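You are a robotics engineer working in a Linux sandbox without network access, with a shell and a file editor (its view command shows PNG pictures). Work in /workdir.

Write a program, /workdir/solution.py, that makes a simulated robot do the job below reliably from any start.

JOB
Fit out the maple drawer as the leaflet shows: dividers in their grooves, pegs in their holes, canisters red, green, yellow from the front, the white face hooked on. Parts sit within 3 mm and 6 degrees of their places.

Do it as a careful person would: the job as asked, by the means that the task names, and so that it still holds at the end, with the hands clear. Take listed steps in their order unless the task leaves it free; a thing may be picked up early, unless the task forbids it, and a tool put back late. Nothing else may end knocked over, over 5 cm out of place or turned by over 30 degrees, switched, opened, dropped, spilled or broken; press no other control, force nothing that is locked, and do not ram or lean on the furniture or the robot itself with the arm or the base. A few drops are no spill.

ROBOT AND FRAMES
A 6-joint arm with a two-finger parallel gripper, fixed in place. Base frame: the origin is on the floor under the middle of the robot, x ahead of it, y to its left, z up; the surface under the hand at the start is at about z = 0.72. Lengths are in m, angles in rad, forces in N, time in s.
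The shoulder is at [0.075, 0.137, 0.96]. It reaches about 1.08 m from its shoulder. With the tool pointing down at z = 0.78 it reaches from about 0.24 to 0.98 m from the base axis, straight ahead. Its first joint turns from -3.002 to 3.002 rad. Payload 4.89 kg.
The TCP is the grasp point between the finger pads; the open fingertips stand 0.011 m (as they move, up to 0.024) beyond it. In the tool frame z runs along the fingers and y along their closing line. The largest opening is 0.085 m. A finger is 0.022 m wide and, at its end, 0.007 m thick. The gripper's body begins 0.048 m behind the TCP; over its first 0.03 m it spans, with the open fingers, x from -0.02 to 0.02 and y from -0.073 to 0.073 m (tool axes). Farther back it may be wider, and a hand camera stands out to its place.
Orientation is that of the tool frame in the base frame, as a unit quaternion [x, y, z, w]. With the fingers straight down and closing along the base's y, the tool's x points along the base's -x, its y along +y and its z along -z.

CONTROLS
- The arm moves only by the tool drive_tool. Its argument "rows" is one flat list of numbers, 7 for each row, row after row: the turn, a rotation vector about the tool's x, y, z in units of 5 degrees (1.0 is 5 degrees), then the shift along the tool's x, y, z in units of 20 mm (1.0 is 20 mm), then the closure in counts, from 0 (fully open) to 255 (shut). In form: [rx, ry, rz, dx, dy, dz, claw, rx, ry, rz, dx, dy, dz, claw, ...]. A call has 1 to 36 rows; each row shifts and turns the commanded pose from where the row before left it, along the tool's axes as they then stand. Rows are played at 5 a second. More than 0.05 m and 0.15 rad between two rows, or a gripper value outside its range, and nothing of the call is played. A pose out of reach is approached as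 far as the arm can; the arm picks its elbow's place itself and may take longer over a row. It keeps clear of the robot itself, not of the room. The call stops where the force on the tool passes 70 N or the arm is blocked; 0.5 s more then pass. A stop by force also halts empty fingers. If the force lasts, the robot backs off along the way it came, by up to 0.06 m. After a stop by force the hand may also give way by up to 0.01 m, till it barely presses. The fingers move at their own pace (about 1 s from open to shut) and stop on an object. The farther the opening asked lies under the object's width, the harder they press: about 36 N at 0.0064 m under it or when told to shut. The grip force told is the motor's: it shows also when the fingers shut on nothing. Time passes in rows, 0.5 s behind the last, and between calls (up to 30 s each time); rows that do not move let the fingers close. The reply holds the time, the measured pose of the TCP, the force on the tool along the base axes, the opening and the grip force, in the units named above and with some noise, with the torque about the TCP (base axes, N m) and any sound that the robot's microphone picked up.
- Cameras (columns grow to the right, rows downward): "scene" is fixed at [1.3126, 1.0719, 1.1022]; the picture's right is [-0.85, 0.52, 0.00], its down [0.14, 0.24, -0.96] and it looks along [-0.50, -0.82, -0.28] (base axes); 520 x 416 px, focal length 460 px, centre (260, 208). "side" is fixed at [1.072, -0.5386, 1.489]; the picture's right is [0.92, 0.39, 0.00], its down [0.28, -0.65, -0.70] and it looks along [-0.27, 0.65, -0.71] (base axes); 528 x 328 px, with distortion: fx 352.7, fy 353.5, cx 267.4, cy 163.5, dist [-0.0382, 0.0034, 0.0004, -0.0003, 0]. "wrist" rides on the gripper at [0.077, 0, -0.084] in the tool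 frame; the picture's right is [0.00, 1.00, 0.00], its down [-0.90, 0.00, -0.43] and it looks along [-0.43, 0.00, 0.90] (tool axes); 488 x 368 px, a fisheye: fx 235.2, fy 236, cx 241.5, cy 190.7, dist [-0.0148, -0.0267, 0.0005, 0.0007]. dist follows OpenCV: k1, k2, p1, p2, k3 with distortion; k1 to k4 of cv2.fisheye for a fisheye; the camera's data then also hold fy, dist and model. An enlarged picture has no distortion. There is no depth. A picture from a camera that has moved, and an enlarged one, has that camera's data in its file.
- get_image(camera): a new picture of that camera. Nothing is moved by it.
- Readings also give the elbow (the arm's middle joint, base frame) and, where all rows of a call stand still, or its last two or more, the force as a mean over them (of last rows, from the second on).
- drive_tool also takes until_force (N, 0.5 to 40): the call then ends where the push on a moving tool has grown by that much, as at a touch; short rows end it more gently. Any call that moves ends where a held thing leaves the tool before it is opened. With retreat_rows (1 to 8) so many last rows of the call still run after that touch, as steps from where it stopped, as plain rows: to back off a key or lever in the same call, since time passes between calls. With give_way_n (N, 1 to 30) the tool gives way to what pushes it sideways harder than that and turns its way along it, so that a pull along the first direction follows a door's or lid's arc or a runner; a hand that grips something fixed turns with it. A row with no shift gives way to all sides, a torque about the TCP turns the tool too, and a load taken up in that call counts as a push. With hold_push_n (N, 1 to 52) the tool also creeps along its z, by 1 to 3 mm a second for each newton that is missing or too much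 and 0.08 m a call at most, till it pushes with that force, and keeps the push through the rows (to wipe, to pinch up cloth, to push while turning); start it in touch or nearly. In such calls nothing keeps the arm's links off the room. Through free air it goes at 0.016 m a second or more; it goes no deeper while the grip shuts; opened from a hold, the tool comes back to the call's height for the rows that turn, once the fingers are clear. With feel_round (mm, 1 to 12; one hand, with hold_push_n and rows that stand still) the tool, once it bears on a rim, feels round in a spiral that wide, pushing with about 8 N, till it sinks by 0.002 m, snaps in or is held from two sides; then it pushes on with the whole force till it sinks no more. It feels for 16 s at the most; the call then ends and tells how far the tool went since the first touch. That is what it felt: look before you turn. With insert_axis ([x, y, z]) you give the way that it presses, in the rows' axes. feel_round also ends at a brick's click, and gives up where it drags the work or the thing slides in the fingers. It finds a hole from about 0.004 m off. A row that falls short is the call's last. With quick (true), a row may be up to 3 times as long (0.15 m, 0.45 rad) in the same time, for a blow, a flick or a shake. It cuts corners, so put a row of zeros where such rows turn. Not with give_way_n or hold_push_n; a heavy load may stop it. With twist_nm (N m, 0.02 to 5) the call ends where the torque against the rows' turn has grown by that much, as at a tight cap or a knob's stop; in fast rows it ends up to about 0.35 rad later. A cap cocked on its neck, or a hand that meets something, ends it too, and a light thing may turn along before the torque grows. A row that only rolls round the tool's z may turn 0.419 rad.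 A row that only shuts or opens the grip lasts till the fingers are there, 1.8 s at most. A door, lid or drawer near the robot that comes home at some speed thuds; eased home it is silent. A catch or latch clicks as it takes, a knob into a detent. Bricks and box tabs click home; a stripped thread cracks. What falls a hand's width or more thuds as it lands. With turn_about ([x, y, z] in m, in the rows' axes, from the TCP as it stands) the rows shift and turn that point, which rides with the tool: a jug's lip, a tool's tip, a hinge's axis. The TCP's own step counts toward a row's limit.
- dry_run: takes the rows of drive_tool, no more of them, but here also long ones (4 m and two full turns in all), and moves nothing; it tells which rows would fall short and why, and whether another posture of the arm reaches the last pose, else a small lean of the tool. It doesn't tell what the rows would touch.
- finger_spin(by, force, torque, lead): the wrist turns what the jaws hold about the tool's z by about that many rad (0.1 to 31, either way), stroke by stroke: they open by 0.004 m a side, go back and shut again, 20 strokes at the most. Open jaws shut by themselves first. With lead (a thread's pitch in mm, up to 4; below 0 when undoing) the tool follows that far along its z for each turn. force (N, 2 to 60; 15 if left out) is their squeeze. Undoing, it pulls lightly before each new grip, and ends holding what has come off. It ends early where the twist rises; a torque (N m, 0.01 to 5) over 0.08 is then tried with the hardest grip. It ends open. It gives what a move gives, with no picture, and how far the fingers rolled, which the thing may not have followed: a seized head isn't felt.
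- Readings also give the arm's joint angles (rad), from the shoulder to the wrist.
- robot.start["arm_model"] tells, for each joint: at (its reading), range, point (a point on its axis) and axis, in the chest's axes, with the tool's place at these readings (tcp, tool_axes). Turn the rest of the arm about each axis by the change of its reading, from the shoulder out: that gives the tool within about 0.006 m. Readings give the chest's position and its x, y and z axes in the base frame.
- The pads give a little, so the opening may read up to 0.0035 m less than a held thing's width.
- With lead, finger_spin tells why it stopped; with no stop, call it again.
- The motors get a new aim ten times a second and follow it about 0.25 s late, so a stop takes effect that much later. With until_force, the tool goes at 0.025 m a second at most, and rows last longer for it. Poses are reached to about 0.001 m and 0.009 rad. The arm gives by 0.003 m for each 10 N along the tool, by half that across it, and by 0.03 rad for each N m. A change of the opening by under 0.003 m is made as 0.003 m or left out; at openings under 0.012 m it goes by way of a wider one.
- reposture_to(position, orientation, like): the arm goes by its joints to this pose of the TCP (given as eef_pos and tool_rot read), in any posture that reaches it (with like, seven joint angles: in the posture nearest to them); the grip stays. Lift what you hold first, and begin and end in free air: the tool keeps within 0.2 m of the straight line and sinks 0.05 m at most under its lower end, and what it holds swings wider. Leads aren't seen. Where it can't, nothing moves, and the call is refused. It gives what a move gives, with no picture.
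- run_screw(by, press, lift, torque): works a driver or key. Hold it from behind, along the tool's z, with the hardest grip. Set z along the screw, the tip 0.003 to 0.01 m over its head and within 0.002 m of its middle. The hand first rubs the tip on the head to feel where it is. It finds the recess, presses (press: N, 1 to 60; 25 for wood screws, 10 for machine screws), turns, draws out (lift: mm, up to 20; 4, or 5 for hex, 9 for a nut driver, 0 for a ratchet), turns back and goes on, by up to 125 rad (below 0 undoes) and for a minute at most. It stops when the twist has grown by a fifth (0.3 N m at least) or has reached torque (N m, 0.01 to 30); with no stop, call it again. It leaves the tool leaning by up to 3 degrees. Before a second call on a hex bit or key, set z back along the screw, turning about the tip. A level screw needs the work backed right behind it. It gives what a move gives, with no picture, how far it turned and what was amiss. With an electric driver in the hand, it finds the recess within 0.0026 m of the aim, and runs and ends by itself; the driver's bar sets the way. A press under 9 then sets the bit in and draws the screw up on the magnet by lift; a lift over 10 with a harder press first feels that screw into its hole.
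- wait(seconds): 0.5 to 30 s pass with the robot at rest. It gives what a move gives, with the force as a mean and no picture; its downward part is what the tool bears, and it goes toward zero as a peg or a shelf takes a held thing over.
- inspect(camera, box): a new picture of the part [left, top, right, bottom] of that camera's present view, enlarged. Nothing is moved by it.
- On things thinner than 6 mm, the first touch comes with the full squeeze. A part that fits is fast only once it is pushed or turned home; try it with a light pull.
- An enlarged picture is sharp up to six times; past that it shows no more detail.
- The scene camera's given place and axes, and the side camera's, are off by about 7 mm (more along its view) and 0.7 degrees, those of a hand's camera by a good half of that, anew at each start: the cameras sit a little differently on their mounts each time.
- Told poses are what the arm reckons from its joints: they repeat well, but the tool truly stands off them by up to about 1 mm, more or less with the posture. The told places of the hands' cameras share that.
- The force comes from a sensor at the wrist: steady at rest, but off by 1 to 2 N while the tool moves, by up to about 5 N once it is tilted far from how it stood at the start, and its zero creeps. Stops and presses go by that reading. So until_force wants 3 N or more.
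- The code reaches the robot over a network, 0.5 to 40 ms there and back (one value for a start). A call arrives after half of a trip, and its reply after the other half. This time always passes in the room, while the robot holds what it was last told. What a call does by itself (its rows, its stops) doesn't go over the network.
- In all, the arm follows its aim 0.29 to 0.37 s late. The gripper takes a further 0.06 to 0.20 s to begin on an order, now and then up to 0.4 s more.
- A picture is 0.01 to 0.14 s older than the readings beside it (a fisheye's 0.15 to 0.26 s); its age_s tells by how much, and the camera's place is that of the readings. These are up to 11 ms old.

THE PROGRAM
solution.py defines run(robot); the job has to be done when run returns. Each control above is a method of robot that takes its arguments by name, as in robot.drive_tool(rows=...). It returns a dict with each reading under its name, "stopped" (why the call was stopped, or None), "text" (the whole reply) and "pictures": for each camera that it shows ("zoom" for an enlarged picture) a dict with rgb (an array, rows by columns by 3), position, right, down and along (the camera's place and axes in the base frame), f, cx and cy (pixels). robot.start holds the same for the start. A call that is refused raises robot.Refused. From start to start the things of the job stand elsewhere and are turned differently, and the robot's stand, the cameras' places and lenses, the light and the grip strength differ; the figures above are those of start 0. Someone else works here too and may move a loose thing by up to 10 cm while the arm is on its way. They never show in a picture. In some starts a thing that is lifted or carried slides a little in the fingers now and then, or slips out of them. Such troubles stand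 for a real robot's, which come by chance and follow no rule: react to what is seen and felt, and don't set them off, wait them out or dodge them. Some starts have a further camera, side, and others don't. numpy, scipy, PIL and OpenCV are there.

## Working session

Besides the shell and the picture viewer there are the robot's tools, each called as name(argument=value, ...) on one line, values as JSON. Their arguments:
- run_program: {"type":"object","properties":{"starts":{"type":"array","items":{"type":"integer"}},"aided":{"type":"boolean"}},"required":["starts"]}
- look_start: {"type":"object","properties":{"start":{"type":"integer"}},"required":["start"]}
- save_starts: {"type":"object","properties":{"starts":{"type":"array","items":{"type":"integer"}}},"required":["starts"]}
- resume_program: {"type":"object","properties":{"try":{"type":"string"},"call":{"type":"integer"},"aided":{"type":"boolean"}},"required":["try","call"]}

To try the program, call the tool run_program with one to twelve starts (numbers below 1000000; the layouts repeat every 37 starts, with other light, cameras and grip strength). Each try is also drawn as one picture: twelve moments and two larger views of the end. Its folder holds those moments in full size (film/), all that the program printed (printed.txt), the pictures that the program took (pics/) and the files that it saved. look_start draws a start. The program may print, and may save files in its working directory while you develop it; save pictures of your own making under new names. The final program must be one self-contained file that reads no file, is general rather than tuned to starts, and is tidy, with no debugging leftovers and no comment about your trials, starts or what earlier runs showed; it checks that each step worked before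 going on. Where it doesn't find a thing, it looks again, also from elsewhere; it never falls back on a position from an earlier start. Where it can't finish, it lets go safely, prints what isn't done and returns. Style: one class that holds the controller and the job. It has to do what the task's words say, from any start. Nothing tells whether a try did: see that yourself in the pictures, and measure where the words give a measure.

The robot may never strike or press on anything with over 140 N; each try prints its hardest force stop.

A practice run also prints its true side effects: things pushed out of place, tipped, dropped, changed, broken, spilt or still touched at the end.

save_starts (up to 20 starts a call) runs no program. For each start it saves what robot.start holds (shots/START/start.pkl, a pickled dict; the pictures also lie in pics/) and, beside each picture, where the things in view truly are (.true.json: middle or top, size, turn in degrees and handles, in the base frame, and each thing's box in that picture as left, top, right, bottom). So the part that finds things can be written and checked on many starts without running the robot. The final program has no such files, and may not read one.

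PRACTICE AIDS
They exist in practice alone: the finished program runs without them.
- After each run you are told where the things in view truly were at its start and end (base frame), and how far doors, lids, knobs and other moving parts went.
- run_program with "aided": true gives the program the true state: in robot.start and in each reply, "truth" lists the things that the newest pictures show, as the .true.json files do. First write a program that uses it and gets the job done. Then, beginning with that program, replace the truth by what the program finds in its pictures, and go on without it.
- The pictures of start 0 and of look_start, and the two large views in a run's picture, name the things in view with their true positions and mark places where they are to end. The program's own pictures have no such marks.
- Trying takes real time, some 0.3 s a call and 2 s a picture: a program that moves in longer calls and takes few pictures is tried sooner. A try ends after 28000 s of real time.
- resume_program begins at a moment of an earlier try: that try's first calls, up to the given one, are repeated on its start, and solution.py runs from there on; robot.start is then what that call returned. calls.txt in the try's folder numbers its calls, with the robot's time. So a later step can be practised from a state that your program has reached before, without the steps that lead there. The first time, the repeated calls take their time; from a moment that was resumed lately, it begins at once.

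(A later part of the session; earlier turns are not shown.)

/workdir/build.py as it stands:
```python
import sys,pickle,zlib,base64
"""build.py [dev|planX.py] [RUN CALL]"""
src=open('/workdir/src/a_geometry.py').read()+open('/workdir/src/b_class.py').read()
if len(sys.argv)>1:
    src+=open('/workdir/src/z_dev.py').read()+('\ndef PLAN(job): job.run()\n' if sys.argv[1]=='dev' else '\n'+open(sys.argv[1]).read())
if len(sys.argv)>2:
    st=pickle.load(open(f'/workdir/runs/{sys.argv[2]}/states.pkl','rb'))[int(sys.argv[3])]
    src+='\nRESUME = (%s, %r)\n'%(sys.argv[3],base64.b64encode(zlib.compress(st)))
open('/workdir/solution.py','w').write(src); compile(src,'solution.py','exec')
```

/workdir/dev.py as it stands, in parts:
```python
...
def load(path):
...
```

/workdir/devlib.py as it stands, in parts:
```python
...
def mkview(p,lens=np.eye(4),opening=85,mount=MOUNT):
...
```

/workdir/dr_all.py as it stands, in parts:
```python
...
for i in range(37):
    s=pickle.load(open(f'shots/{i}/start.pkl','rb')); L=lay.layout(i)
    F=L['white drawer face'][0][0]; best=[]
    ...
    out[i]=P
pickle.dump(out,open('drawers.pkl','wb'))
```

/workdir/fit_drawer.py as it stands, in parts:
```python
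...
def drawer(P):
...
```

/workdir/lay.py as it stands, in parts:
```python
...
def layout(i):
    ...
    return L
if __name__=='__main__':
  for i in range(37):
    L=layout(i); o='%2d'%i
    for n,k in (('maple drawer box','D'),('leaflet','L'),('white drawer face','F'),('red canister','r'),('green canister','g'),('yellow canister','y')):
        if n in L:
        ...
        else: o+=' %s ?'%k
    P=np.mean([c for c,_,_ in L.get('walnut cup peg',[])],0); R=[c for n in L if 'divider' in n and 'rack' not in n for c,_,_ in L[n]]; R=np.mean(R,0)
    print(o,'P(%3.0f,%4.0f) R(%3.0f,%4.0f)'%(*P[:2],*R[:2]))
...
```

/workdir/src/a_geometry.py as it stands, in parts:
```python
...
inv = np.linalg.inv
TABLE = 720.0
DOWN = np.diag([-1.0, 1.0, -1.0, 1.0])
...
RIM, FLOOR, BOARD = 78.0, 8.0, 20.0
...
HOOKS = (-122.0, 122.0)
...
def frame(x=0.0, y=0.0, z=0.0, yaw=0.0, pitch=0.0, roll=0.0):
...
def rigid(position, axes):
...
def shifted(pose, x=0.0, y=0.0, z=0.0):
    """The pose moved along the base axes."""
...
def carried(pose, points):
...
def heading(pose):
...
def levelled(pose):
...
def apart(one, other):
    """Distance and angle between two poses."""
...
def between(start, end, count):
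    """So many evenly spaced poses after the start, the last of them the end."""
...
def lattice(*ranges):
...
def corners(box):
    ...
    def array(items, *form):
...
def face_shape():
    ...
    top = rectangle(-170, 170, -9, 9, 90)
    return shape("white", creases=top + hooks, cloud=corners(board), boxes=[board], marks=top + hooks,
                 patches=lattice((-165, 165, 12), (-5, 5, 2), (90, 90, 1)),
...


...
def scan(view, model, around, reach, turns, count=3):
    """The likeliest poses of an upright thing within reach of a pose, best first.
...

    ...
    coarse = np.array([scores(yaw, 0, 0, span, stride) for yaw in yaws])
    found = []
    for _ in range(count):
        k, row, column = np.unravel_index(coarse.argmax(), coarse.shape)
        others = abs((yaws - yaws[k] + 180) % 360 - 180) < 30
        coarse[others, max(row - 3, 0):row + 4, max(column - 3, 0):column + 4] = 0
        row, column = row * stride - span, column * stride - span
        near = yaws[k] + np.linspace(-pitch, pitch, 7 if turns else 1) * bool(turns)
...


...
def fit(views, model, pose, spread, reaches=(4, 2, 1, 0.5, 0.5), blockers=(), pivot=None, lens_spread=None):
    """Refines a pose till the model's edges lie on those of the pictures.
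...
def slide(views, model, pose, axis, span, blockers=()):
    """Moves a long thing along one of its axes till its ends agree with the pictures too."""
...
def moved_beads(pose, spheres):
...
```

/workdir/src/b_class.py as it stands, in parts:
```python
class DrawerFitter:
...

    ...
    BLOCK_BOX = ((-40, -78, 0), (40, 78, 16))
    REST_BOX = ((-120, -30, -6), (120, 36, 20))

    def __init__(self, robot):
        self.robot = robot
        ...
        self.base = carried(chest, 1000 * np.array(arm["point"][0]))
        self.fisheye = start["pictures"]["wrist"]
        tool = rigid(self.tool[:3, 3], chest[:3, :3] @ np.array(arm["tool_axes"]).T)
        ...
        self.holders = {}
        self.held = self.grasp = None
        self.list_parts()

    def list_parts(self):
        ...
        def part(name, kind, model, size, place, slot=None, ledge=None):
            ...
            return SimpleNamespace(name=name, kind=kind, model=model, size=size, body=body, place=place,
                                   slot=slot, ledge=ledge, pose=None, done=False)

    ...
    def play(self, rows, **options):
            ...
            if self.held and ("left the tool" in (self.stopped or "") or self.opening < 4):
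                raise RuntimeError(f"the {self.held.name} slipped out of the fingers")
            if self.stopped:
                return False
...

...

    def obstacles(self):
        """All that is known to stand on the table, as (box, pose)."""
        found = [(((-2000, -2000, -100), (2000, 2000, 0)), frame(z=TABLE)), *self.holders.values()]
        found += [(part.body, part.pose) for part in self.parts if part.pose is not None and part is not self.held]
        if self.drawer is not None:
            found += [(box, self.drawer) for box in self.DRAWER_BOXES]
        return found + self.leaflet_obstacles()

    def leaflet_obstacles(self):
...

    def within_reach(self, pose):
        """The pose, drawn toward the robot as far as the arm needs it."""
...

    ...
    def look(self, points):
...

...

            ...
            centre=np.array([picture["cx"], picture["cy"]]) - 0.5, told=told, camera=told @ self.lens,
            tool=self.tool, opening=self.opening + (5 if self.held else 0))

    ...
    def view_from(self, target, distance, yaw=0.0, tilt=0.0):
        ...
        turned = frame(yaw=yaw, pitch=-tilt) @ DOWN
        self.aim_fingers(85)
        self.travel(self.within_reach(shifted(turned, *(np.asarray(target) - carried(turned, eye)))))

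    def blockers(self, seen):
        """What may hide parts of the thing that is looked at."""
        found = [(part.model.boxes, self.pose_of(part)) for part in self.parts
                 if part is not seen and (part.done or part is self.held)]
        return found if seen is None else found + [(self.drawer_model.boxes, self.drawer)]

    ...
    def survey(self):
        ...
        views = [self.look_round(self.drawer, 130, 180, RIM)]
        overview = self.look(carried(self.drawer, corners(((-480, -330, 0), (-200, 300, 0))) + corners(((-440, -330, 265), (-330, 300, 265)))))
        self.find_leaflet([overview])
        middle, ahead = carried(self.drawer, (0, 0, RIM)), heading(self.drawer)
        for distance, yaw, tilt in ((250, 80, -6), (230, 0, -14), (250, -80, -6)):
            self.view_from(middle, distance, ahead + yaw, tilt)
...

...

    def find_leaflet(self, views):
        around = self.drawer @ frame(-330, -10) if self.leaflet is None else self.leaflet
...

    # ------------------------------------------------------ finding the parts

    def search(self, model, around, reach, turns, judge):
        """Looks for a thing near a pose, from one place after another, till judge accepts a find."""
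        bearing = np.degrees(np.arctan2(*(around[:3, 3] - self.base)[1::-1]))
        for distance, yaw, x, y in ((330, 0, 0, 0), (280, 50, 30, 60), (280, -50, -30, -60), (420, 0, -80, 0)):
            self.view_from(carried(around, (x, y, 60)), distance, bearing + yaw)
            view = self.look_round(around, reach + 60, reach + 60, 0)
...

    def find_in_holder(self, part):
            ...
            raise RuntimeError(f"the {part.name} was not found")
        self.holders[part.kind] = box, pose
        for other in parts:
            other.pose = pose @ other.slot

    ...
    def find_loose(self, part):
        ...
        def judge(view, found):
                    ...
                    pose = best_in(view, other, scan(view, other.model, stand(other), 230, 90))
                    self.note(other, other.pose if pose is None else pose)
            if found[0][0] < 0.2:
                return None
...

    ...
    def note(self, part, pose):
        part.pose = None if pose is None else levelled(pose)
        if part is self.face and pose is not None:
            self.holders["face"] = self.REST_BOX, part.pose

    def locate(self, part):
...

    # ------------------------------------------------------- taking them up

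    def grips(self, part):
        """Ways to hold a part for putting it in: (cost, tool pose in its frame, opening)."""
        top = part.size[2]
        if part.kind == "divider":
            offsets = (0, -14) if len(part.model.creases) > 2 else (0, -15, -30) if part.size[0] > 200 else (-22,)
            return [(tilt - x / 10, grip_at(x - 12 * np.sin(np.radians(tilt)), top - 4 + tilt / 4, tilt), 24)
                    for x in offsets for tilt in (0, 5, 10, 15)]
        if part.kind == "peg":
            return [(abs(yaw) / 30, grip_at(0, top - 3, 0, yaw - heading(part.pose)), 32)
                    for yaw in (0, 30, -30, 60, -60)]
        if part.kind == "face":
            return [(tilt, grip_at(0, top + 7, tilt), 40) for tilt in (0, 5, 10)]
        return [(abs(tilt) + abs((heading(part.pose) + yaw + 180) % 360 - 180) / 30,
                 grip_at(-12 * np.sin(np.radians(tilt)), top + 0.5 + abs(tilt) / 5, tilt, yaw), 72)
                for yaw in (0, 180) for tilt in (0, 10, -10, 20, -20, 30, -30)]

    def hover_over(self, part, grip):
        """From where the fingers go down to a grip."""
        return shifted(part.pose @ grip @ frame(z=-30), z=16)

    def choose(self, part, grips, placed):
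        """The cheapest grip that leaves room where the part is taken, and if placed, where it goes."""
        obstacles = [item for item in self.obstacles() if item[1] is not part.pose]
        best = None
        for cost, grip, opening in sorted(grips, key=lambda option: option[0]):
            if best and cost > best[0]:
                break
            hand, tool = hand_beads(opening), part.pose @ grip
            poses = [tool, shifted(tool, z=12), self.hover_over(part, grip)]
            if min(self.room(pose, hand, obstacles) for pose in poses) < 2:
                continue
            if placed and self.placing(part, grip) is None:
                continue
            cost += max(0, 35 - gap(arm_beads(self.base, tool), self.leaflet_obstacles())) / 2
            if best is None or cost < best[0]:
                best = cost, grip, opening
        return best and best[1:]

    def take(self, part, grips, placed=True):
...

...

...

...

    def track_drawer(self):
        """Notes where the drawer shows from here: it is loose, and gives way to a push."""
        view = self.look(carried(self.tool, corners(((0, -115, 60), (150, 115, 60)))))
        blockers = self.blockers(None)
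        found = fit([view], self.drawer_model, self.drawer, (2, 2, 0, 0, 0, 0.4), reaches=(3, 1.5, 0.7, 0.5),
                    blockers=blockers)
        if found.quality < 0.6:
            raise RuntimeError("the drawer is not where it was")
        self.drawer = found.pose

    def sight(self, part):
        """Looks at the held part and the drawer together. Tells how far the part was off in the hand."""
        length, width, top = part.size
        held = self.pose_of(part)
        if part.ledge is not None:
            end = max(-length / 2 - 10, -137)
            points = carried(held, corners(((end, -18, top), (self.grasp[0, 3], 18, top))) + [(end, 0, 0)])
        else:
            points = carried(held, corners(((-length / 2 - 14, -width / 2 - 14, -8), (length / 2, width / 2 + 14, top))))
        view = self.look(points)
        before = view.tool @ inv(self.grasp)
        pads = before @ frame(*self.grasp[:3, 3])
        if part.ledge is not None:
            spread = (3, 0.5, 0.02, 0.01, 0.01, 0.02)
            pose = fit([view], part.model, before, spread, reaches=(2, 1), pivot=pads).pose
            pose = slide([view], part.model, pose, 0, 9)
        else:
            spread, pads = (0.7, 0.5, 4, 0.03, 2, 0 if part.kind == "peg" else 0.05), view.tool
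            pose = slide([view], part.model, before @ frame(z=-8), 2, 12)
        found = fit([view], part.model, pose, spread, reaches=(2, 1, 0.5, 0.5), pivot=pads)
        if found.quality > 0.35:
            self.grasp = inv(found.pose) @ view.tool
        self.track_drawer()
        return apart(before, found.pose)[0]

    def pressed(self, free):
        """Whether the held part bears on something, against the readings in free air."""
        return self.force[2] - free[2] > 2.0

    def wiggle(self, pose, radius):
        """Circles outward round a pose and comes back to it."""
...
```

View /workdir/view/a.png

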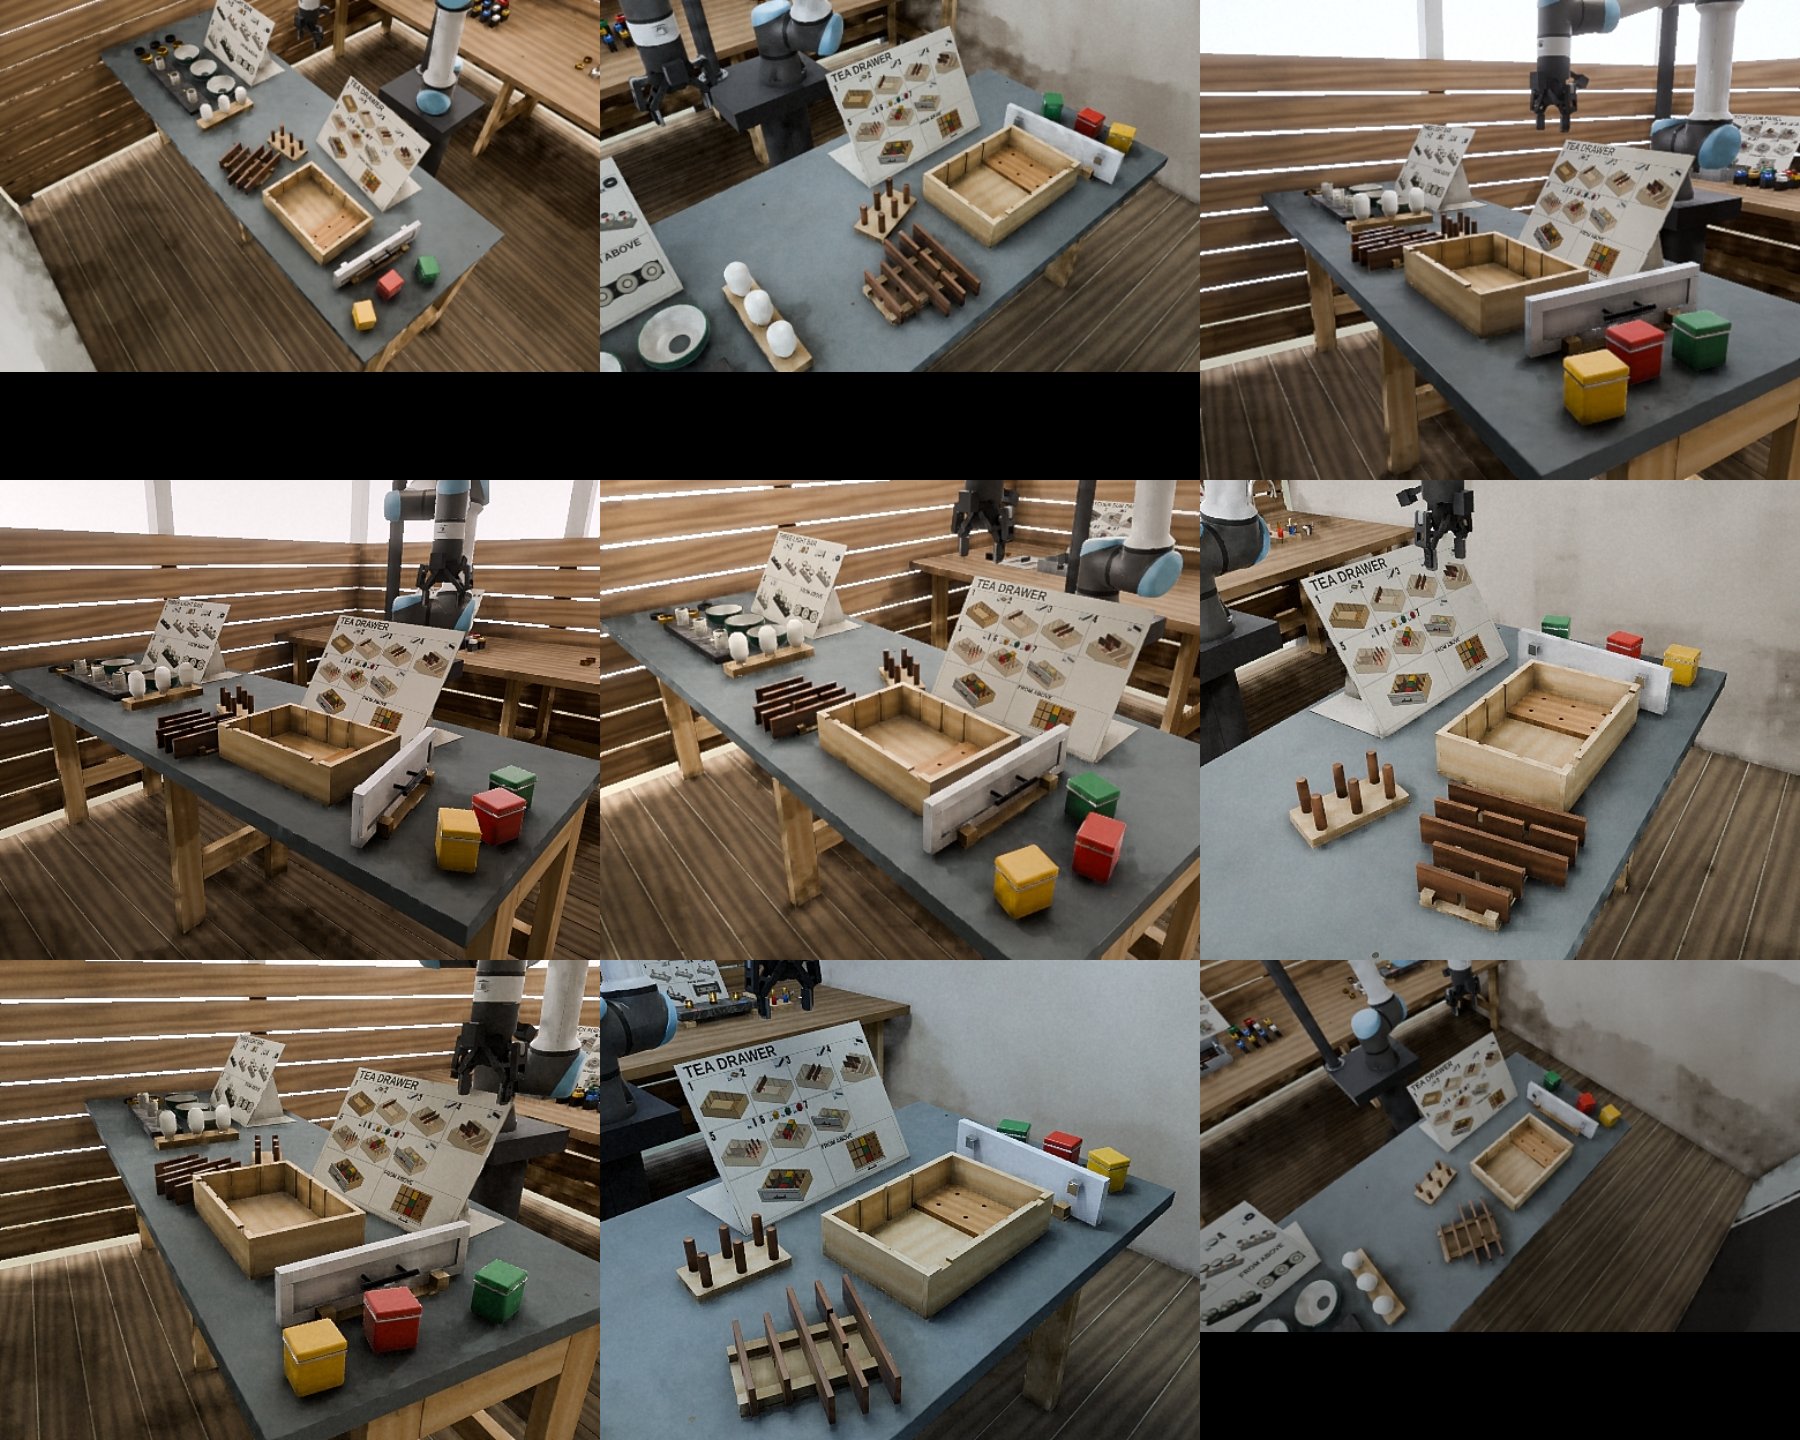

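```bash
cd /workdir && cp -r src src_v1 && python3 - <<'EOF'
import re
p='src/b_class.py'; s=open(p).read()
head=s[:s.index("    # ------------------------------------------------------- taking them up")]
def rep(a,b,cnt=1):
    global head
    assert a in head, a
    head=head.replace(a,b,cnt)
rep("""        self.held = self.grasp = None
        self.list_parts()""","""        self.held = self.grasp = None
        self.skews, self.ground = [], []
        self.list_parts()""")
rep("""                raise RuntimeError(f"the {self.held.name} slipped out of the fingers")
""","""                lost, self.held = self.held, None
                lost.pose, lost.last_seen = None, self.tool @ inv(self.grasp)
                raise RuntimeError(f"the {lost.name} slipped out of the fingers")
""")
rep("slot=slot, ledge=ledge, pose=None, done=False)","slot=slot, ledge=ledge, pose=None, last_seen=None, done=False)")
rep('''    def obstacles(self):
        """All that is known to stand on the table, as (box, pose)."""
        found = [(((-2000, -2000, -100), (2000, 2000, 0)), frame(z=TABLE)), *self.holders.values()]
        found += [(part.body, part.pose) for part in self.parts if part.pose is not None and part is not self.held]
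        if self.drawer is not None:
            found += [(box, self.drawer) for box in self.DRAWER_BOXES]
        return found + self.leaflet_obstacles()
''','''    def things(self, but=None):
        """What is known to stand on the table besides the leaflet, as (box, pose)."""
        found = [(part.body, part.pose) for part in self.parts
                 if part.pose is not None and part is not self.held and part is not but]
        if self.drawer is not None:
            found += [(box, self.drawer) for box in self.DRAWER_BOXES]
        return found + list(self.holders.values())

    def obstacles(self, but=None):
        return self.things(but) + self.leaflet_obstacles() + [(self.TABLE_BOX, frame(z=TABLE))]
''')
rep("""    REST_BOX = ((-120, -30, -6), (120, 36, 20))
""","""    REST_BOX = ((-120, -30, -6), (120, 36, 20))
    TABLE_BOX = ((-2000, -2000, -100), (2000, 2000, 0))
""")
rep("""    def within_reach(self, pose):""","""    def bearing(self, pose):
        return float(np.degrees(np.arctan2(*(pose[:3, 3] - self.base)[1::-1])))

    def within_reach(self, pose):""")
rep("""        bearing = np.degrees(np.arctan2(*(around[:3, 3] - self.base)[1::-1]))
        for distance, yaw, x, y in""","""        for distance, yaw, x, y in""")
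rep("distance, bearing + yaw)","distance, self.bearing(around) + yaw)")
rep("opening=self.opening + (5 if self.held else 0))",'opening=self.opening + (5 if self.held and self.held.kind != "peg" else 0))')
rep("""        self.aim_fingers(85)
        self.travel(self.within_reach(""","""        if not self.held:
            self.aim_fingers(85)
        self.travel(self.within_reach(""")
rep('''        found = [(part.model.boxes, self.pose_of(part)) for part in self.parts
                 if part is not seen and (part.done or part is self.held)]
''','''        found = []
        for part in self.parts:
            if part is not seen and (part.done or part is self.held):
                boxes = [part.body, *part.model.boxes]
                found.append((np.array(boxes) + [[-1.5], [1.5]], self.pose_of(part)))
''')
rep('''        overview = self.look(carried(self.drawer, corners(((-480, -330, 0), (-200, 300, 0))) + corners(((-440, -330, 265), (-330, 300, 265)))))
        self.find_leaflet([overview])
''','''        self.leaflet = self.drawer @ frame(-330, -10)
        overview = self.look_at_leaflet()
        self.find_leaflet(overview)
''')
rep('''        self.find_leaflet([overview])
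        self.leaflet_home = self.leaflet
''','''        if not self.find_leaflet(overview):
            self.search_leaflet()
        self.leaflet_home = self.leaflet
        self.ground += [carried(self.leaflet, (-60, 0, 0)), self.drawer[:3, 3]]
''')
a=head.index("    def find_leaflet(self, views):"); b=head.index("    # ------------------------------------------------------ finding the parts")
head=head[:a]+'''    def track_drawer(self):
        """Notes where the drawer shows from here: it is loose, and gives way to a push."""
        view = self.look(carried(self.tool, corners(((0, -115, 60), (150, 115, 60)))))
        found = fit([view], self.drawer_model, self.drawer, (2, 2, 0, 0, 0, 0.4), reaches=(3, 1.5, 0.7, 0.5),
                    blockers=self.blockers(None))
        if found.quality < 0.6:
            self.search_drawer()
            raise RuntimeError("the drawer was not where it had been")
        self.note_drawer(found.pose)

    def search_drawer(self):
        def judge(view, found):
            fits = [fit([view], self.drawer_model, pose, (5, 5, 0, 0, 0, 2), reaches=(4, 2, 1, 0.5),
                        blockers=self.blockers(None)) for _, pose in found]
            best = max(fits, key=lambda item: item.quality)
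            return best.pose if best.quality > 0.55 else None

        self.glide([self.within_reach(shifted(self.aim, z=60))])
        pose = self.search(self.drawer_model, self.drawer, 130, 45, judge)
        if pose is None:
            raise RuntimeError("the drawer was not found")
        self.note_drawer(pose)

    def note_drawer(self, pose):
        for part in self.parts:
            if part.done:
                part.pose = pose @ inv(self.drawer) @ part.pose
        self.drawer = pose

    def look_at_leaflet(self):
        outline = corners(((-150, -320, 0), (130, 320, 0))) + corners(((-110, -320, 265), (0, 320, 265)))
        return self.look(carried(self.leaflet, outline))

    def find_leaflet(self, view):
        """Tells whether the leaflet shows clearly in this picture, and notes its likeliest pose."""
        options, spread = [], (10, 10, 0.3, 0.05, 0.05, 3)
        for _, pose in scan(view, self.leaflet_model, self.leaflet, 150, 25):
            pose = fit([view], self.leaflet_model, pose, spread, reaches=(8, 4)).pose
            pose = slide([view], self.leaflet_model, pose, 1, 90)
            options.append(fit([view], self.leaflet_model, pose, spread, reaches=(8, 4, 2)))
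        best = max(options, key=lambda found: found.quality)
        if best.quality > 0.25:
            self.leaflet = levelled(best.pose)
        return best.quality > 0.5

    def search_leaflet(self):
        self.aim_fingers(85)
        for x, y in ((220, 0), (270, 70), (240, -70)):
            self.travel(self.within_reach(self.leaflet @ frame(x, y, 520, pitch=20) @ DOWN))
            if self.find_leaflet(self.look_at_leaflet()):
                return
        raise RuntimeError("the leaflet was not found")

'''+head[b:]
rep('''        self.holders[part.kind] = box, pose
''','''        self.holders[part.kind] = box, pose
        self.ground.append(pose[:3, 3])
''')
rep('''        part.pose = None if pose is None else levelled(pose)
        if part is self.face and pose is not None:
            self.holders["face"] = self.REST_BOX, part.pose
''','''        part.pose = levelled(pose)
        self.ground.append(pose[:3, 3])
        if part is self.face:
            self.holders["face"] = self.REST_BOX, part.pose
''')
rep('''                    self.note(other, other.pose if pose is None else pose)
''','''                    if pose is not None:
                        self.note(other, pose)
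''')
tail='''    # ------------------------------------------------------- taking them up

    def grips(self, part):
        """Ways to hold a part for putting it in: (cost, tool pose in its frame, opening)."""
        top = part.size[2]
        if part.kind == "divider":
            offsets = (0, -14) if len(part.model.creases) > 2 else (0, -15, -30) if part.size[0] > 200 else (-22,)
            return [(tilt - x / 10, grip_at(x - 12 * np.sin(np.radians(tilt)), top - 4 + tilt / 4, tilt), 24)
                    for x in offsets for tilt in (0, 5, 10, 15)]
        if part.kind == "peg":
            return [(abs(yaw) / 30, grip_at(0, top - 3, 0, yaw - heading(part.pose)), 32)
                    for yaw in (0, 30, -30, 60, -60)]
        if part.kind == "face":
            return [(tilt, grip_at(-12 * np.sin(np.radians(tilt)), top + tilt / 5, tilt), 40) for tilt in (0, 5, 10)]
        return [(abs(tilt) + abs((heading(part.pose) + yaw + 180) % 360 - 180) / 30,
                 grip_at(-12 * np.sin(np.radians(tilt)), top + 0.5 + abs(tilt) / 5, tilt, yaw), 72)
                for yaw in (0, 180) for tilt in (0, 10, -10, 20, -20, 30, -30)]

    def pinches(self, part):
        """Ways to get hold of a canister that stands too far off to be gripped for putting it in."""
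        away = self.bearing(part.pose) - heading(part.pose)
        return [(tilt / 3 + abs(askew) + inset + turn / 9,
                 grip_at(-inset, part.size[2] - 9, tilt, side + askew) @ frame(yaw=turn), 85)
                for side, askew in product((0, 90, 180, 270), (0, 12, -12, 24, -24))
                if np.cos(np.radians(side + askew - away)) > 0.5
                for tilt, inset, turn in product((15, 25, 35, 43, 50), (0, 8, 15), (0, 180))]

    def hover_over(self, part, grip):
        """From where the fingers go down to a grip."""
        return shifted(part.pose @ grip @ frame(z=-30), z=16)

    def choose(self, part, grips, placed):
        """The cheapest grip that leaves room where the part is taken, and if placed, where it goes."""
        obstacles, best = self.obstacles(but=part), None
        for cost, grip, opening in sorted(grips, key=lambda option: option[0]):
            if best and cost > best[0]:
                break
            hand, tool = hand_beads(opening), part.pose @ grip
            poses = [tool, shifted(tool, z=16), self.hover_over(part, grip)]
            if any(self.room(pose, hand, obstacles) < 2 for pose in poses):
                continue
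            if placed and self.placing(part, grip) is None:
                continue
            cost += max(0, 35 - gap(arm_beads(self.base, tool), self.leaflet_obstacles())) / 2
            if best is None or cost < best[0]:
                best = cost, grip, opening
        return best and best[1:]

    def check_place(self, part):
        """Looks at a part from close by. Tells how far off it was thought to be, or None if it isn't there."""
        view = self.look_round(part.pose, part.size[0] / 2 + 14, part.size[1] / 2 + 14, part.size[2])
        guess = scan(view, part.model, part.pose, 12, 0 if part.kind == "peg" else 6, count=1)[0][1]
        found = max((self.measure(view, part, pose) for pose in (guess, part.pose)), key=lambda item: item.quality)
        if found.quality < 0.5:
            part.pose = None
            return None
        before = part.pose
        part.pose = frame(*found.pose[:3, 3], heading(before if part.kind == "peg" else found.pose))
        distance, angle = apart(before, part.pose)
        return max(distance, 1.5 * angle)

    def take(self, part, grips, placed=True):
        """Looks at a part from just above it and takes it. Tells whether it was where it was thought."""
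        for _ in range(3):
            choice = self.choose(part, grips(part), placed)
            if choice is None:
                raise RuntimeError(f"there is no room to grip the {part.name}")
            grip, opening = choice
            self.aim_fingers(opening)
            self.travel(self.hover_over(part, grip))
            offset = self.check_place(part)
            if offset is None:
                return False
            if offset < 6:
                break
        grip = grip @ frame(y=-np.median(self.skews or [0]))
        above = self.hover_over(part, grip)
        self.drive([above] + between(above, part.pose @ grip, 3)[:1])
        reached = self.drive([part.pose @ grip], pace=5, until_force=5)
        felt = (inv(part.pose) @ self.tool)[:3, 3] - grip[:3, 3]
        felt -= (felt @ grip[:3, 1]) * grip[:3, 1]
        grasp = frame(yaw=45 - (heading(grip @ DOWN) + 45) % 90) @ shifted(grip, *felt)
        if reached:
            self.set_fingers(0)
        if not reached or abs(self.opening + 1 - abs(grasp[:3, 1]) @ part.size) > 2.5:
            self.set_fingers(opening)
            self.drive([above])
            part.pose = None
            return False
        self.held, self.grasp, part.slot = part, grasp, None
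        lift = 20 if part.kind == "canister" else 35
        self.glide([shifted(self.aim, z=16), self.within_reach(shifted(self.aim, z=lift))], pace=22)
        return True

    # ------------------------------------------------- what is out of reach

    def free_spot(self, part):
        """The nearest bare place on the table where the held part can stand and be taken from above."""
        held, obstacles, hand = levelled(self.pose_of(part)), self.obstacles(), hand_beads(85)
        (x0, y0, _), (x1, y1, _) = np.min(self.ground, 0), np.max(self.ground, 0)
        spots = [frame(x, y, TABLE, heading(held)) for x, y in lattice((x0, x1, 24), (y0, y1, 40))
                 if 480 < np.hypot(*(self.base[:2] - (x, y))) < 885]
        body = box_beads(np.add(part.body, ((-16, -24, 25), (16, 24, 0))))
        for spot in sorted(spots, key=lambda pose: apart(pose, held)[0]):
            if gap(moved_beads(spot, body), obstacles) > 6 and gap(moved_beads(shifted(spot, z=-15), body), obstacles) > 0:
                tools = [spot @ self.grasp, spot @ self.grasp @ frame(z=-40), spot @ grip_at(0, part.size[2])]
                if all(self.room(tool, hand, obstacles) > 10 for tool in tools[:2]):
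                    if max(self.room(tools[2] @ frame(yaw=turn), hand, obstacles) for turn in (0, 180)) > 10:
                        return spot
        raise RuntimeError(f"there is no bare place for the {part.name}")

    def set_down(self, part):
        """Stands the held part on the table."""
        spot = self.free_spot(part)
        self.travel(shifted(spot @ self.grasp, z=20))
        self.drive([shifted(spot @ self.grasp, z=-3)], pace=3, until_force=4)
        self.let_go(part, spot, shifted(self.aim @ frame(z=-35), z=16), opening=85)

    def bring_nearer(self, part):
        """Sets a canister nearer. The leaflet is moved aside first if the arm can't reach over it."""
        if self.choose(part, self.pinches(part), False) is None:
            self.move_leaflet(self.leaflet_aside(part))
            part.pose = None
        elif self.take(part, self.pinches, placed=False):
            self.set_down(part)

    def leaflet_path(self, goal):
        """The leaflet's way to a place: back, along the table, and forward. None if something is in it."""
        back = min(self.leaflet[0, 3], goal[0, 3])
        path = [shifted(pose, x=back - pose[0, 3]) for pose in (self.leaflet, goal)] + [goal]
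        stand, things = box_beads(((-96, -210, 0), (98, 210, 6))), self.things()
        needed = min(14.0, gap(moved_beads(self.leaflet, stand), things) - 2,
                     gap(moved_beads(self.leaflet_home, stand), things) - 2)
        steps = [step for one, other in zip([self.leaflet] + path, path) for step in between(one, other, 8)]
        return path if all(gap(moved_beads(step, stand), things) > needed for step in steps) else None

    def leaflet_aside(self, part):
        """The nearest place for the leaflet that leaves the arm room to reach the part."""
        here = self.leaflet
        for along, back in product(range(120, 361, 30), range(0, 121, 15)):
            goal = shifted(self.leaflet_home, -back, -along)
            if goal[1, 3] < here[1, 3] - 25 and self.leaflet_path(goal) is not None:
                self.leaflet = shifted(goal, y=30)
                choice, self.leaflet = self.choose(part, self.pinches(part), False), here
                if choice is not None and self.leaflet_grip(self.leaflet_path(goal)) is not None:
                    return goal
        raise RuntimeError(f"the {part.name} is out of reach")

    def leaflet_grip(self, path):
        """A grip on the leaflet's top edge that the arm can follow along the path."""
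        steps = [step for one, other in zip([self.leaflet] + path, path) for step in between(one, other, 6)]
        for lean, y, turn in product((0, 25, -25), (0, 60, 120, -60, 170), (90, -90)):
            grip = frame(-55, y, 263, pitch=-30.4) @ frame(z=-8, roll=lean) @ frame(yaw=turn) @ DOWN
            arms = [(arm_beads(self.base, step @ grip @ frame(z=-back)), step) for step in steps for back in (0, 60)]
            if all(arm is not None and gap(arm, [(box, step @ pose) for box, pose in self.LEAFLET_BOXES]) > 25
                   for arm, step in arms):
                return grip
        return None

    def move_leaflet(self, goal):
        """Carries the leaflet to that place, just off the table."""
        for _ in range(5):
            self.search_leaflet()
            distance, angle = apart(self.leaflet, goal)
            if distance < 20 and angle < 6:
                return
            path = self.leaflet_path(goal)
            grip = path and self.leaflet_grip(path)
            if grip is None:
                break
            self.aim_fingers(50)
            self.travel(self.leaflet @ grip @ frame(z=-60))
            self.drive([self.leaflet @ grip @ frame(z=-42)])
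            if self.drive([self.leaflet @ grip], pace=5, until_force=4):
                self.set_fingers(0)
                lifted = [shifted(pose, z=4) @ grip for pose in [self.leaflet] + path]
                self.drive(lifted + [goal @ grip], pace=14, still=1)
                self.leaflet = levelled(self.tool @ inv(grip))
            self.set_fingers(50)
            self.drive([self.aim @ frame(z=-60)], pace=20)
        raise RuntimeError("the leaflet could not be moved")

    # ------------------------------------------------------- putting them in

    def stages(self, part):
        """Heights over its place at which a part has to pass something, highest first."""
        if part.kind == "divider":
            return (RIM - FLOOR,) if part.size[0] > 200 else (RIM - FLOOR, 45, 22.5)
        return {"peg": (11,), "canister": (RIM - FLOOR - 4, 42), "face": (19,)}[part.kind]

    def over_place(self, part, way, height, out=0.0):
        """A part's pose at a height over its place. way is a turn, and a lean about the front rim."""
        turn, lean = way
        hinge = frame(106, 0, RIM, pitch=-lean) @ frame(out - 106, 0, height - RIM)
        return self.drawer @ hinge @ part.place @ frame(yaw=turn)

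    def release_height(self, part, grip):
        """How high over its place the face is let go, so that the fingers stay off the rim."""
        if part is not self.face:
            return 0.0
        tips = carried(part.place @ grip, [(x, 0, 24) for x in (-11, 11)])
        return max(RIM + 2 - tips[:, 2].min(), 0.0)

    def placing(self, part, grip):
        """The way in which a part that is held so can be put in, if there is one."""
        turns = {"peg": [-heading(grip @ DOWN)], "canister": [0, 180]}.get(part.kind, [0])
        ways = [(turn, lean) for lean in ((0, 2, 4, 6, 8, 10) if part is self.face else (0,)) for turn in turns]
        ways.sort(key=lambda way: (way[1], (self.over_place(part, way, 0) @ grip)[0, 0]))
        obstacles, hand = self.obstacles(but=part), hand_beads(part.size[1] + 8)
        for way in ways:
            places = ((self.release_height(part, grip), 0), (self.stages(part)[0] + 14, 11 * (part is self.face)))
            if all(self.room(self.over_place(part, way, *place) @ grip, hand, obstacles) > 0 for place in places):
                return way
        return None

    def level(self, part):
        """Presses the held part on the rim, which sets it level and tells how deep it is held."""
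        self.travel(self.drawer @ part.ledge @ self.grasp @ frame(z=-25))
        self.track_drawer()
        stand = self.drawer @ part.ledge
        self.drive([stand @ self.grasp @ frame(z=-18)])
        free = self.force
        self.press(13, 14)
        held, pads = self.pose_of(part), frame(*self.grasp[:3, 3])
        grasp = pads @ frame(pitch=-np.degrees(np.arcsin(held[2, 0]))) @ inv(pads) @ self.grasp
        height = (self.tool @ inv(grasp))[2, 3] - stand[2, 3] + 0.5
        bore = self.force[2] - free[2] > 6 and -12 < height < 25
        if bore:
            self.grasp = shifted(grasp, z=height)
        slack = self.grasp[2, 3] - part.size[2]
        if bore and slack > 8:
            self.grip_deeper(part, slack)
            bore = False
        self.glide([shifted(self.aim, z=20)])
        return bore

    def grip_deeper(self, part, depth):
        """Takes a new hold of a part that stands on the rim, the fingers staying close round it."""
        self.aim, self.held = self.tool, None
        self.set_fingers(part.size[1] + 6)
        self.drive([shifted(self.aim, z=-depth)], pace=5)
        self.set_fingers(0)
        self.held, self.grasp = part, shifted(self.grasp, z=-depth)

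    def sight(self, part):
        """Looks at the held part and at the drawer, to tell how they stand to each other."""
        length, width, top = part.size
        held = self.pose_of(part)
        if part.ledge is not None:
            end = max(-length / 2 - 10, -137)
            points = corners(((end, -18, top), (self.grasp[0, 3], 18, top))) + [(end, 0, 0)]
        else:
            points = corners(((-length / 2 - 14, -width / 2 - 14, -8), (length / 2, width / 2 + 14, top)))
        view = self.look(carried(held, points))
        before = view.tool @ inv(self.grasp)
        if part.ledge is not None:
            spread, pads = (3, 0.5, 0.02, 0.01, 0.01, 0.02), before @ frame(*self.grasp[:3, 3])
            pose = fit([view], part.model, before, spread, reaches=(2, 1), pivot=pads).pose
            pose = slide([view], part.model, pose, 0, 9)
        else:
            spread, pads = (0.7, 0.3, 4, 0.03, 2, 0 if part.kind == "peg" else 0.05), view.tool
            pose = slide([view], part.model, before @ frame(z=-8), 2, 12)
        found = fit([view], part.model, pose, spread, reaches=(2, 1, 0.5, 0.5), pivot=pads)
        if found.quality > 0.3:
            self.grasp = inv(found.pose) @ view.tool
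            if part.kind == "divider":
                self.skews.append(-self.grasp[1, 3])
        self.track_drawer()

    def pressed(self, free):
        """Whether the held part bears on something, against the readings in free air."""
        return self.force[2] - free[2] > 2.0

    def wiggle(self, pose, radius):
        """Circles outward round a pose and comes back to it."""
        angles = np.arange(1, 8 * int(np.ceil(radius / 0.7)) + 1) * np.pi / 4
        sizes = np.minimum(radius, 0.6 + radius * angles / angles[-1])
        path = [shifted(pose, size * np.cos(angle), size * np.sin(angle)) for size, angle in zip(sizes, angles)]
        self.drive(path + [pose], still=3)

    def put_in(self, part):
        """Lowers the held part into its place and lets go."""
        out = 8.0 if part is self.face else 0.0
        hover = self.stages(part)[0] + {"divider": 6, "peg": 6, "canister": 9, "face": 12}[part.kind]
        clear = hover if part is self.face else max(hover, RIM - part.place[2, 3] + 14)

        def tool_at(height, out=0.0):
            return self.over_place(part, way, height, out) @ self.grasp

        for attempt in range(5):
            if part.ledge is not None and not self.level(part):
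                continue
            way = self.placing(part, self.grasp)
            if way is None:
                break
            self.travel(tool_at(clear, out))
            self.sight(part)
            self.glide([tool_at(hover, out)])
            if clear > hover + 20 or apart(self.tool, tool_at(hover, out))[0] > 1.5:
                self.sight(part)
            if out:
                self.drive([tool_at(hover - 3)], pace=3, still=3)
            if self.pass_stages(part, tool_at, 1.4 + 0.5 * attempt):
                lowest = self.release_height(part, self.grasp)
                self.drive([tool_at(lowest - (0 if out else 3))], pace=5, still=2, until_force=14)
                if self.tool[2, 3] - tool_at(lowest)[2, 3] < min(self.stages(part)[-1] / 2.5, 10):
                    self.let_go(part, self.over_place(part, (way[0], 0), 0), tool_at(max(hover, 45)))
                    return
            self.glide([tool_at(hover), tool_at(clear + 10, out)], pace=12)
        self.set_down(part)
        raise RuntimeError(f"the {part.name} did not go in")

    def pass_stages(self, part, tool_at, radius):
        """Goes a little past each narrow place, and feels for the way where the part bears on an edge."""
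        free = self.force
        for height in self.stages(part):
            self.drive([tool_at(height + 2.5), tool_at(height - 3)], pace=7, still=3)
            if self.pressed(free):
                self.wiggle(tool_at(height - 3), radius)
                self.drive([tool_at(height - 4.5)], still=3)
                if self.pressed(free):
                    return False
        return True

    def let_go(self, part, pose, above, opening=None):
        self.held, part.pose = None, pose
        self.set_fingers(opening or self.opening + 9)
        self.glide([above], pace=30)

    def settle_face(self):
        """Feels how high the face hangs, and eases it to and fro till its hooks are down in their notches."""
        face = self.face
        for attempt in range(4):
            tips = grip_at(0, face.size[2] + 12)
            way = self.placing(face, tips)
            if way is None:
                break
            pose = self.over_place(face, (0, 0), 0)
            touch = rigid(carried(pose, (0, 0, face.size[2])), (self.over_place(face, way, 0) @ tips)[:3, :3])
            self.aim_fingers(0)
            self.glide([touch @ frame(z=-48)])
            self.press(8, 14)
            height = carried(self.tool, (0, 0, 24))[2] - touch[2, 3]
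            self.glide([touch @ frame(z=-48)])
            if height < 2.5:
                return
            if attempt < 3:
                self.set_fingers(face.size[1] + 14)
                self.glide([touch @ frame(z=-12 - max(height - 6, 0))], pace=8)
                self.set_fingers(0)
                rest, reach = shifted(self.aim, z=-4), 2.5 + attempt
                sideways = [rest @ frame(x) for x in (0, reach, -reach, 0)]
                self.drive(sideways + [shifted(rest, z=-3)], pace=1, still=2)
                self.set_fingers(face.size[1] + 14)
                self.glide([touch @ frame(z=-48)])
        raise RuntimeError("the face does not hang in its notches")

    # ------------------------------------------------------------- the job

    def shows_in_place(self, part):
        """Whether a picture from here shows the part where it was put."""
        view = self.look_round(part.pose, part.size[0] / 2 + 12, part.size[1] / 2 + 12, part.size[2])
        spread = (1.5, 1.5, 0.3, 0.05, 0.05, 0 if part.kind == "peg" else 1.5)
        found = fit([view], part.model, part.pose, spread, reaches=(3, 1.5, 0.7, 0.5), blockers=self.blockers(part))
        distance, angle = apart(found.pose, part.pose)
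        return found.quality > 0.4 and distance < 3 and angle < 5

    def is_seated(self, part):
        if part is self.face:
            self.settle_face()
        if self.shows_in_place(part):
            return True
        for yaw in (60, -60, 0):
            self.view_from(carried(part.pose, (0, 0, part.size[2])), 220, heading(self.drawer) + yaw)
            self.track_drawer()
            if self.shows_in_place(part):
                return True
        return False

    def work_on(self, part):
        """Takes the next step that a part needs."""
        if self.held:
            self.put_in(part)
            part.done = self.is_seated(part)
            if not part.done:
                part.pose, part.last_seen = None, part.pose
        elif part.pose is None:
            self.locate(part)
        elif part.kind == "canister" and self.choose(part, self.grips(part), True) is None:
            self.bring_nearer(part)
        else:
            self.take(part, self.grips)

    def fit_part(self, part):
        troubles = 0
        for _ in range(24):
            try:
                self.work_on(part)
            except RuntimeError as trouble:
                print(f"{part.name}: {trouble}")
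                troubles += 1
            if part.done or troubles > 3:
                break
        return part.done

    def tidy_up(self):
        if self.held:
            self.set_down(self.held)
        if self.leaflet_home is not None and apart(self.leaflet, self.leaflet_home)[0] > 20:
            self.move_leaflet(self.leaflet_home)

    def run(self):
        try:
            self.survey()
            for part in self.parts:
                if not part.done and not self.fit_part(part):
                    break
            self.tidy_up()
        except RuntimeError as trouble:
            print(trouble)
        self.drive([self.within_reach(shifted(self.aim, z=100))])
        missing = [part.name for part in self.parts if not part.done]
        print("Not done: " + ", ".join(missing) if missing else "The drawer is fitted out.")


def run(robot):
    DrawerFitter(robot).run()
'''
open(p,'w').write(head+tail)
g=open('src/a_geometry.py').read()
g=g.replace('''cloud=corners(board), boxes=[board], marks=top + hooks,''','''cloud=corners(board), marks=top + hooks,
                 boxes=[board] + [((x - 10, -25.5, 60), (x + 10, -9, 72.5)) for x in HOOKS],''')
open('src/a_geometry.py','w').write(g)
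EOF
cat > plan_test.py <<'EOF'
"""offline: are there grips and routes in each layout?"""
from devlib import *
import lay
exec(open('/workdir/src/b_class.py').read())
DR=pickle.load(open('drawers.pkl','rb'))
class R: pass
def setup(i):
    r=R(); r.start=pickle.load(open(f'shots/{i}/start.pkl','rb')); j=DrawerFitter(r); L=lay.layout(i)
    j.drawer=DR[i]
    if 'leaflet' in L: c,y,_=L['leaflet'][0]; j.leaflet=frame(c[0],c[1],TABLE,y-90)
    else:
        from lay import things
        best=[]
        for cam in ('side','scene'):
            if cam in r.start['pictures']:
                v=mkview(r.start['pictures'][cam]); v.tool=frame(z=5000); best.append(scan(v,j.leaflet_model,j.drawer@frame(-325,0),120,12,count=1)[0])
        j.leaflet=max(best,key=lambda b:b[0])[1]
    j.leaflet_home=j.leaflet; j.ground=[carried(j.leaflet,(-60,0,0)),j.drawer[:3,3]]
    for p in j.canisters: c,y,_=L[p.name][0]; j.note(p,frame(c[0],c[1],TABLE,y))
    c,y,_=L['white drawer face'][0]; j.note(j.face,frame(c[0],c[1],TABLE+6,y+180))
    P=np.mean([c for c,_,_ in L.get('walnut cup peg',[])],0); j.holders['peg']=j.BLOCK_BOX,frame(P[0],P[1],TABLE,L['peg block'][0][1]-90 if 'peg block' in L else 10)
    Rk=np.mean([c for n in L if 'divider' in n for c,_,_ in L[n]],0); j.holders['divider']=j.RACK_BOX,frame(Rk[0],Rk[1],TABLE,L['long plain divider'][0][1])
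    j.ground+= [P,Rk]
    for p in j.dividers+j.pegs: p.done=True; p.pose=j.drawer@p.place
    return j
def gd(g):
    tilt=np.degrees(np.arccos(-g[2,2])); return 't%.0f'%tilt+('up' if g[2,0]>.05 else '')+' a%.0f x%.0f'%((heading(g@DOWN)+45)%90-45,np.hypot(*g[:2,3]))
if __name__=='__main__':
  for i in [int(a) for a in sys.argv[1:]] or range(37):
    t=time.process_time(); j=setup(i); o='%2d'%i
    try:
        for p in j.canisters:
            ch=j.choose(p,j.grips(p),True)
            if ch is None:
                ch=j.choose(p,j.pinches(p),False)
                if ch is None:
                    goal=j.leaflet_aside(p); g=j.leaflet_grip(j.leaflet_path(goal)); o+=' LEAF(%.0f %.0f y%.0f)'%(*(goal-j.leaflet)[:2,3],g[1,3]); j.leaflet=goal
                    ch=j.choose(p,j.pinches(p),False)
                o+=' pinch '+gd(ch[0])
                j.held,j.grasp=p,frame(yaw=45-(heading(ch[0]@DOWN)+45)%90)@ch[0]; j.tool=j.aim=j.within_reach(shifted(p.pose@ch[0],z=20)); j.opening=52
                spot=j.free_spot(p); rt=j.route(j.aim,shifted(spot@j.grasp,z=20)); o+=' ->%.0f,%.0f(%d)'%(*(spot-p.pose)[:2,3],len(rt)); p.pose=spot; j.held=None
                ch=j.choose(p,j.grips(p),True)
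            o+=' %s:'%p.name[0]+gd(ch[0])[:5]+'|'
            j.held,j.grasp=p,ch[0]; j.aim=j.within_reach(shifted(p.pose@ch[0],z=20)); j.opening=52; way=j.placing(p,ch[0]); j.route(j.aim,j.over_place(p,way,84)@ch[0])
            j.held=None; p.done=True; p.pose=j.drawer@p.place
        ch=j.choose(j.face,j.grips(j.face),True); o+=' face '+gd(ch[0])[:3]+' lean %s %s'%(j.placing(j.face,ch[0])[1],j.placing(j.face,grip_at(0,102))[1])
    except Exception as e: o+=' FAIL '+repr(e)
    print(o,'%.0fs'%(time.process_time()-t),flush=True)
EOF
python3 build.py && timeout 550 python3 plan_test.py
```

```text
 0 r:t20 a| g:t0 a0| LEAF(-105 -240 y170) pinch t50 a24 x15 ->-222,-20(1) y:t0 a0| face t0  lean 2 2 8s
 1 r:t20 a| g:t0 a0| LEAF(-60 -150 y170) pinch t43 a12 x15 ->-247,18(1) y:t0 a0| face t0  lean 0 0 3s
 2 r:t20 a| g:t0 a0| pinch t35 a-0 x0 ->-139,-7(1) y:t0 a0| face t0  lean 8 8 1s
 3 r:t10 a| g:t0 a0| LEAF(-90 -210 y60) pinch t43 a12 x15 ->-186,-4(1) y:t0 a0| face t0  lean 6 6 7s
 4 r:t0 a0| g:t0 a0| pinch t43 a24 x15 FAIL RuntimeError('there is no clear way for the arm') 2s
 5 r:t0 a0| g:t0 a0| y:t20 a| face t0  lean 0 0 1s
 6 r:t0 a0| g:t0 a0| y:t30 a| face t0  lean 0 0 1s
 7 r:t0 a0| g:t0 a0| y:t10 a| face t0  lean 0 0 1s
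 8 r:t10 a| g:t0 a0| LEAF(-30 -180 y60) pinch t43 a0 x15 ->-224,23(1) y:t0 a0| face t0  lean 0 0 5s
 9 r:t30 a| g:t0 a0| LEAF(-120 -210 y120) pinch t50 a0 x0 ->-188,-46(1) y:t0 a0| face t0  lean 0 0 6s
10 r:t20 a| g:t0 a0| pinch t35 a12 x15 ->-164,1(1) y:t0 a0| face t0  lean 6 6 1s
11 r:t10 a| g:t0 a0| LEAF(-105 -150 y170) pinch t50 a24 x0 ->-184,-19(1) y:t0 a0| FAIL TypeError("'NoneType' object is not subscriptable") 4s
12 r:t0 a0| g:t0 a0| y:t20 a| face t0  lean 0 0 1s
13 r:t20 a| g:t0 a0| LEAF(-105 -180 y170) pinch t43 a12 x0 ->-221,22(1) y:t0 a0| face t0  lean 2 2 6s
14 r:t10 a| g:t0 a0| LEAF(-120 -120 y170) pinch t50 a24 x0 ->-175,-4(1) y:t0 a0| face t0  lean 0 0 2s
15 r:t10 a| g:t0 a0| LEAF(-90 -150 y120) pinch t43 a12 x8 ->-182,-29(1) y:t0 a0| face t0  lean 0 0 4s
16 r:t10 a| g:t0 a0| LEAF(-120 -180 y60) pinch t50 a24 x0 ->-322,0(1) y:t0 a0| face t0  lean 0 0 4s
17 r:t0 a0| g:t0 a0| pinch t25 a-0 x0 ->-116,18(1) y:t0 a0| face t0  lean 0 0 1s
18 r:t0 a0| g:t0 a0| y:t10 a| face t0  lean 0 0 1s
19 r:t10 a| g:t0 a0| LEAF(-75 -120 y0) pinch t43 a0 x15 ->-175,-18(1) y:t0 a0| face t0  lean 8 8 2s
20 r:t20 a| g:t0 a0| pinch t43 a-0 x15 FAIL RuntimeError('there is no clear way for the arm') 3s
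21 r:t0 a0| g:t0 a0| pinch t35 a-0 x0 ->-138,12(1) y:t0 a0| face t0  lean 0 0 1s
22 r:t10 a| g:t0 a0| pinch t35 a0 x15 FAIL RuntimeError('there is no bare place for the yellow canister') 2s
23 r:t0 a0| g:t0 a0| y:t30 a| face t0  lean 2 2 1s
24 r:t0 a0| g:t0 a0| pinch t25 a-0 x0 ->-114,12(1) y:t0 a0| face t0  lean 0 0 1s
25 r:t0 a0| g:t0 a0| y:t30 a| face t0  lean 0 0 0s
26 r:t0 a0| g:t0 a0| y:t10 a| face t0  lean 0 0 0s
27 r:t30up| g:t0 a0| pinch t43 a12 x8 FAIL RuntimeError('there is no clear way for the arm') 3s
28 r:t0 a0| g:t0 a0| y:t30 a| face t0  lean 0 0 1s
29 r:t0 a0| g:t0 a0| pinch t35 a12 x0 ->-127,-19(1) y:t0 a0| face t0  lean 0 0 1s
30 pinch t15 a-0 x0 ->-50,-37(1) r:t0 a0| g:t0 a0| y:t30 a| face t0  lean 0 0 1s
31 r:t10 a| g:t0 a0| pinch t35up a0 x0 ->-181,-6(1) y:t0 a0| face t0  lean 0 0 1s
32 r:t10 a| g:t0 a0| pinch t43 a-0 x0 FAIL RuntimeError('there is no clear way for the arm') 2s
33 r:t0 a0| g:t0 a0| y:t20 a| face t0  lean 0 0 1s
34 pinch t15 a-0 x0 ->-202,0(3) r:t0 a0| g:t0 a0| LEAF(-120 -210 y170) pinch t43 a-24 x8 ->-222,9(1) y:t0 a0| face t0  lean 10 10 4s
35 r:t0 a0| g:t0 a0| y:t10up| face t0  lean 0 0 0s
36 r:t30 a| g:t0 a0| LEAF(-60 -240 y170) pinch t43 a-24 x8 ->-242,7(3) y:t0 a0| face t0  lean 6 6 7s
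```

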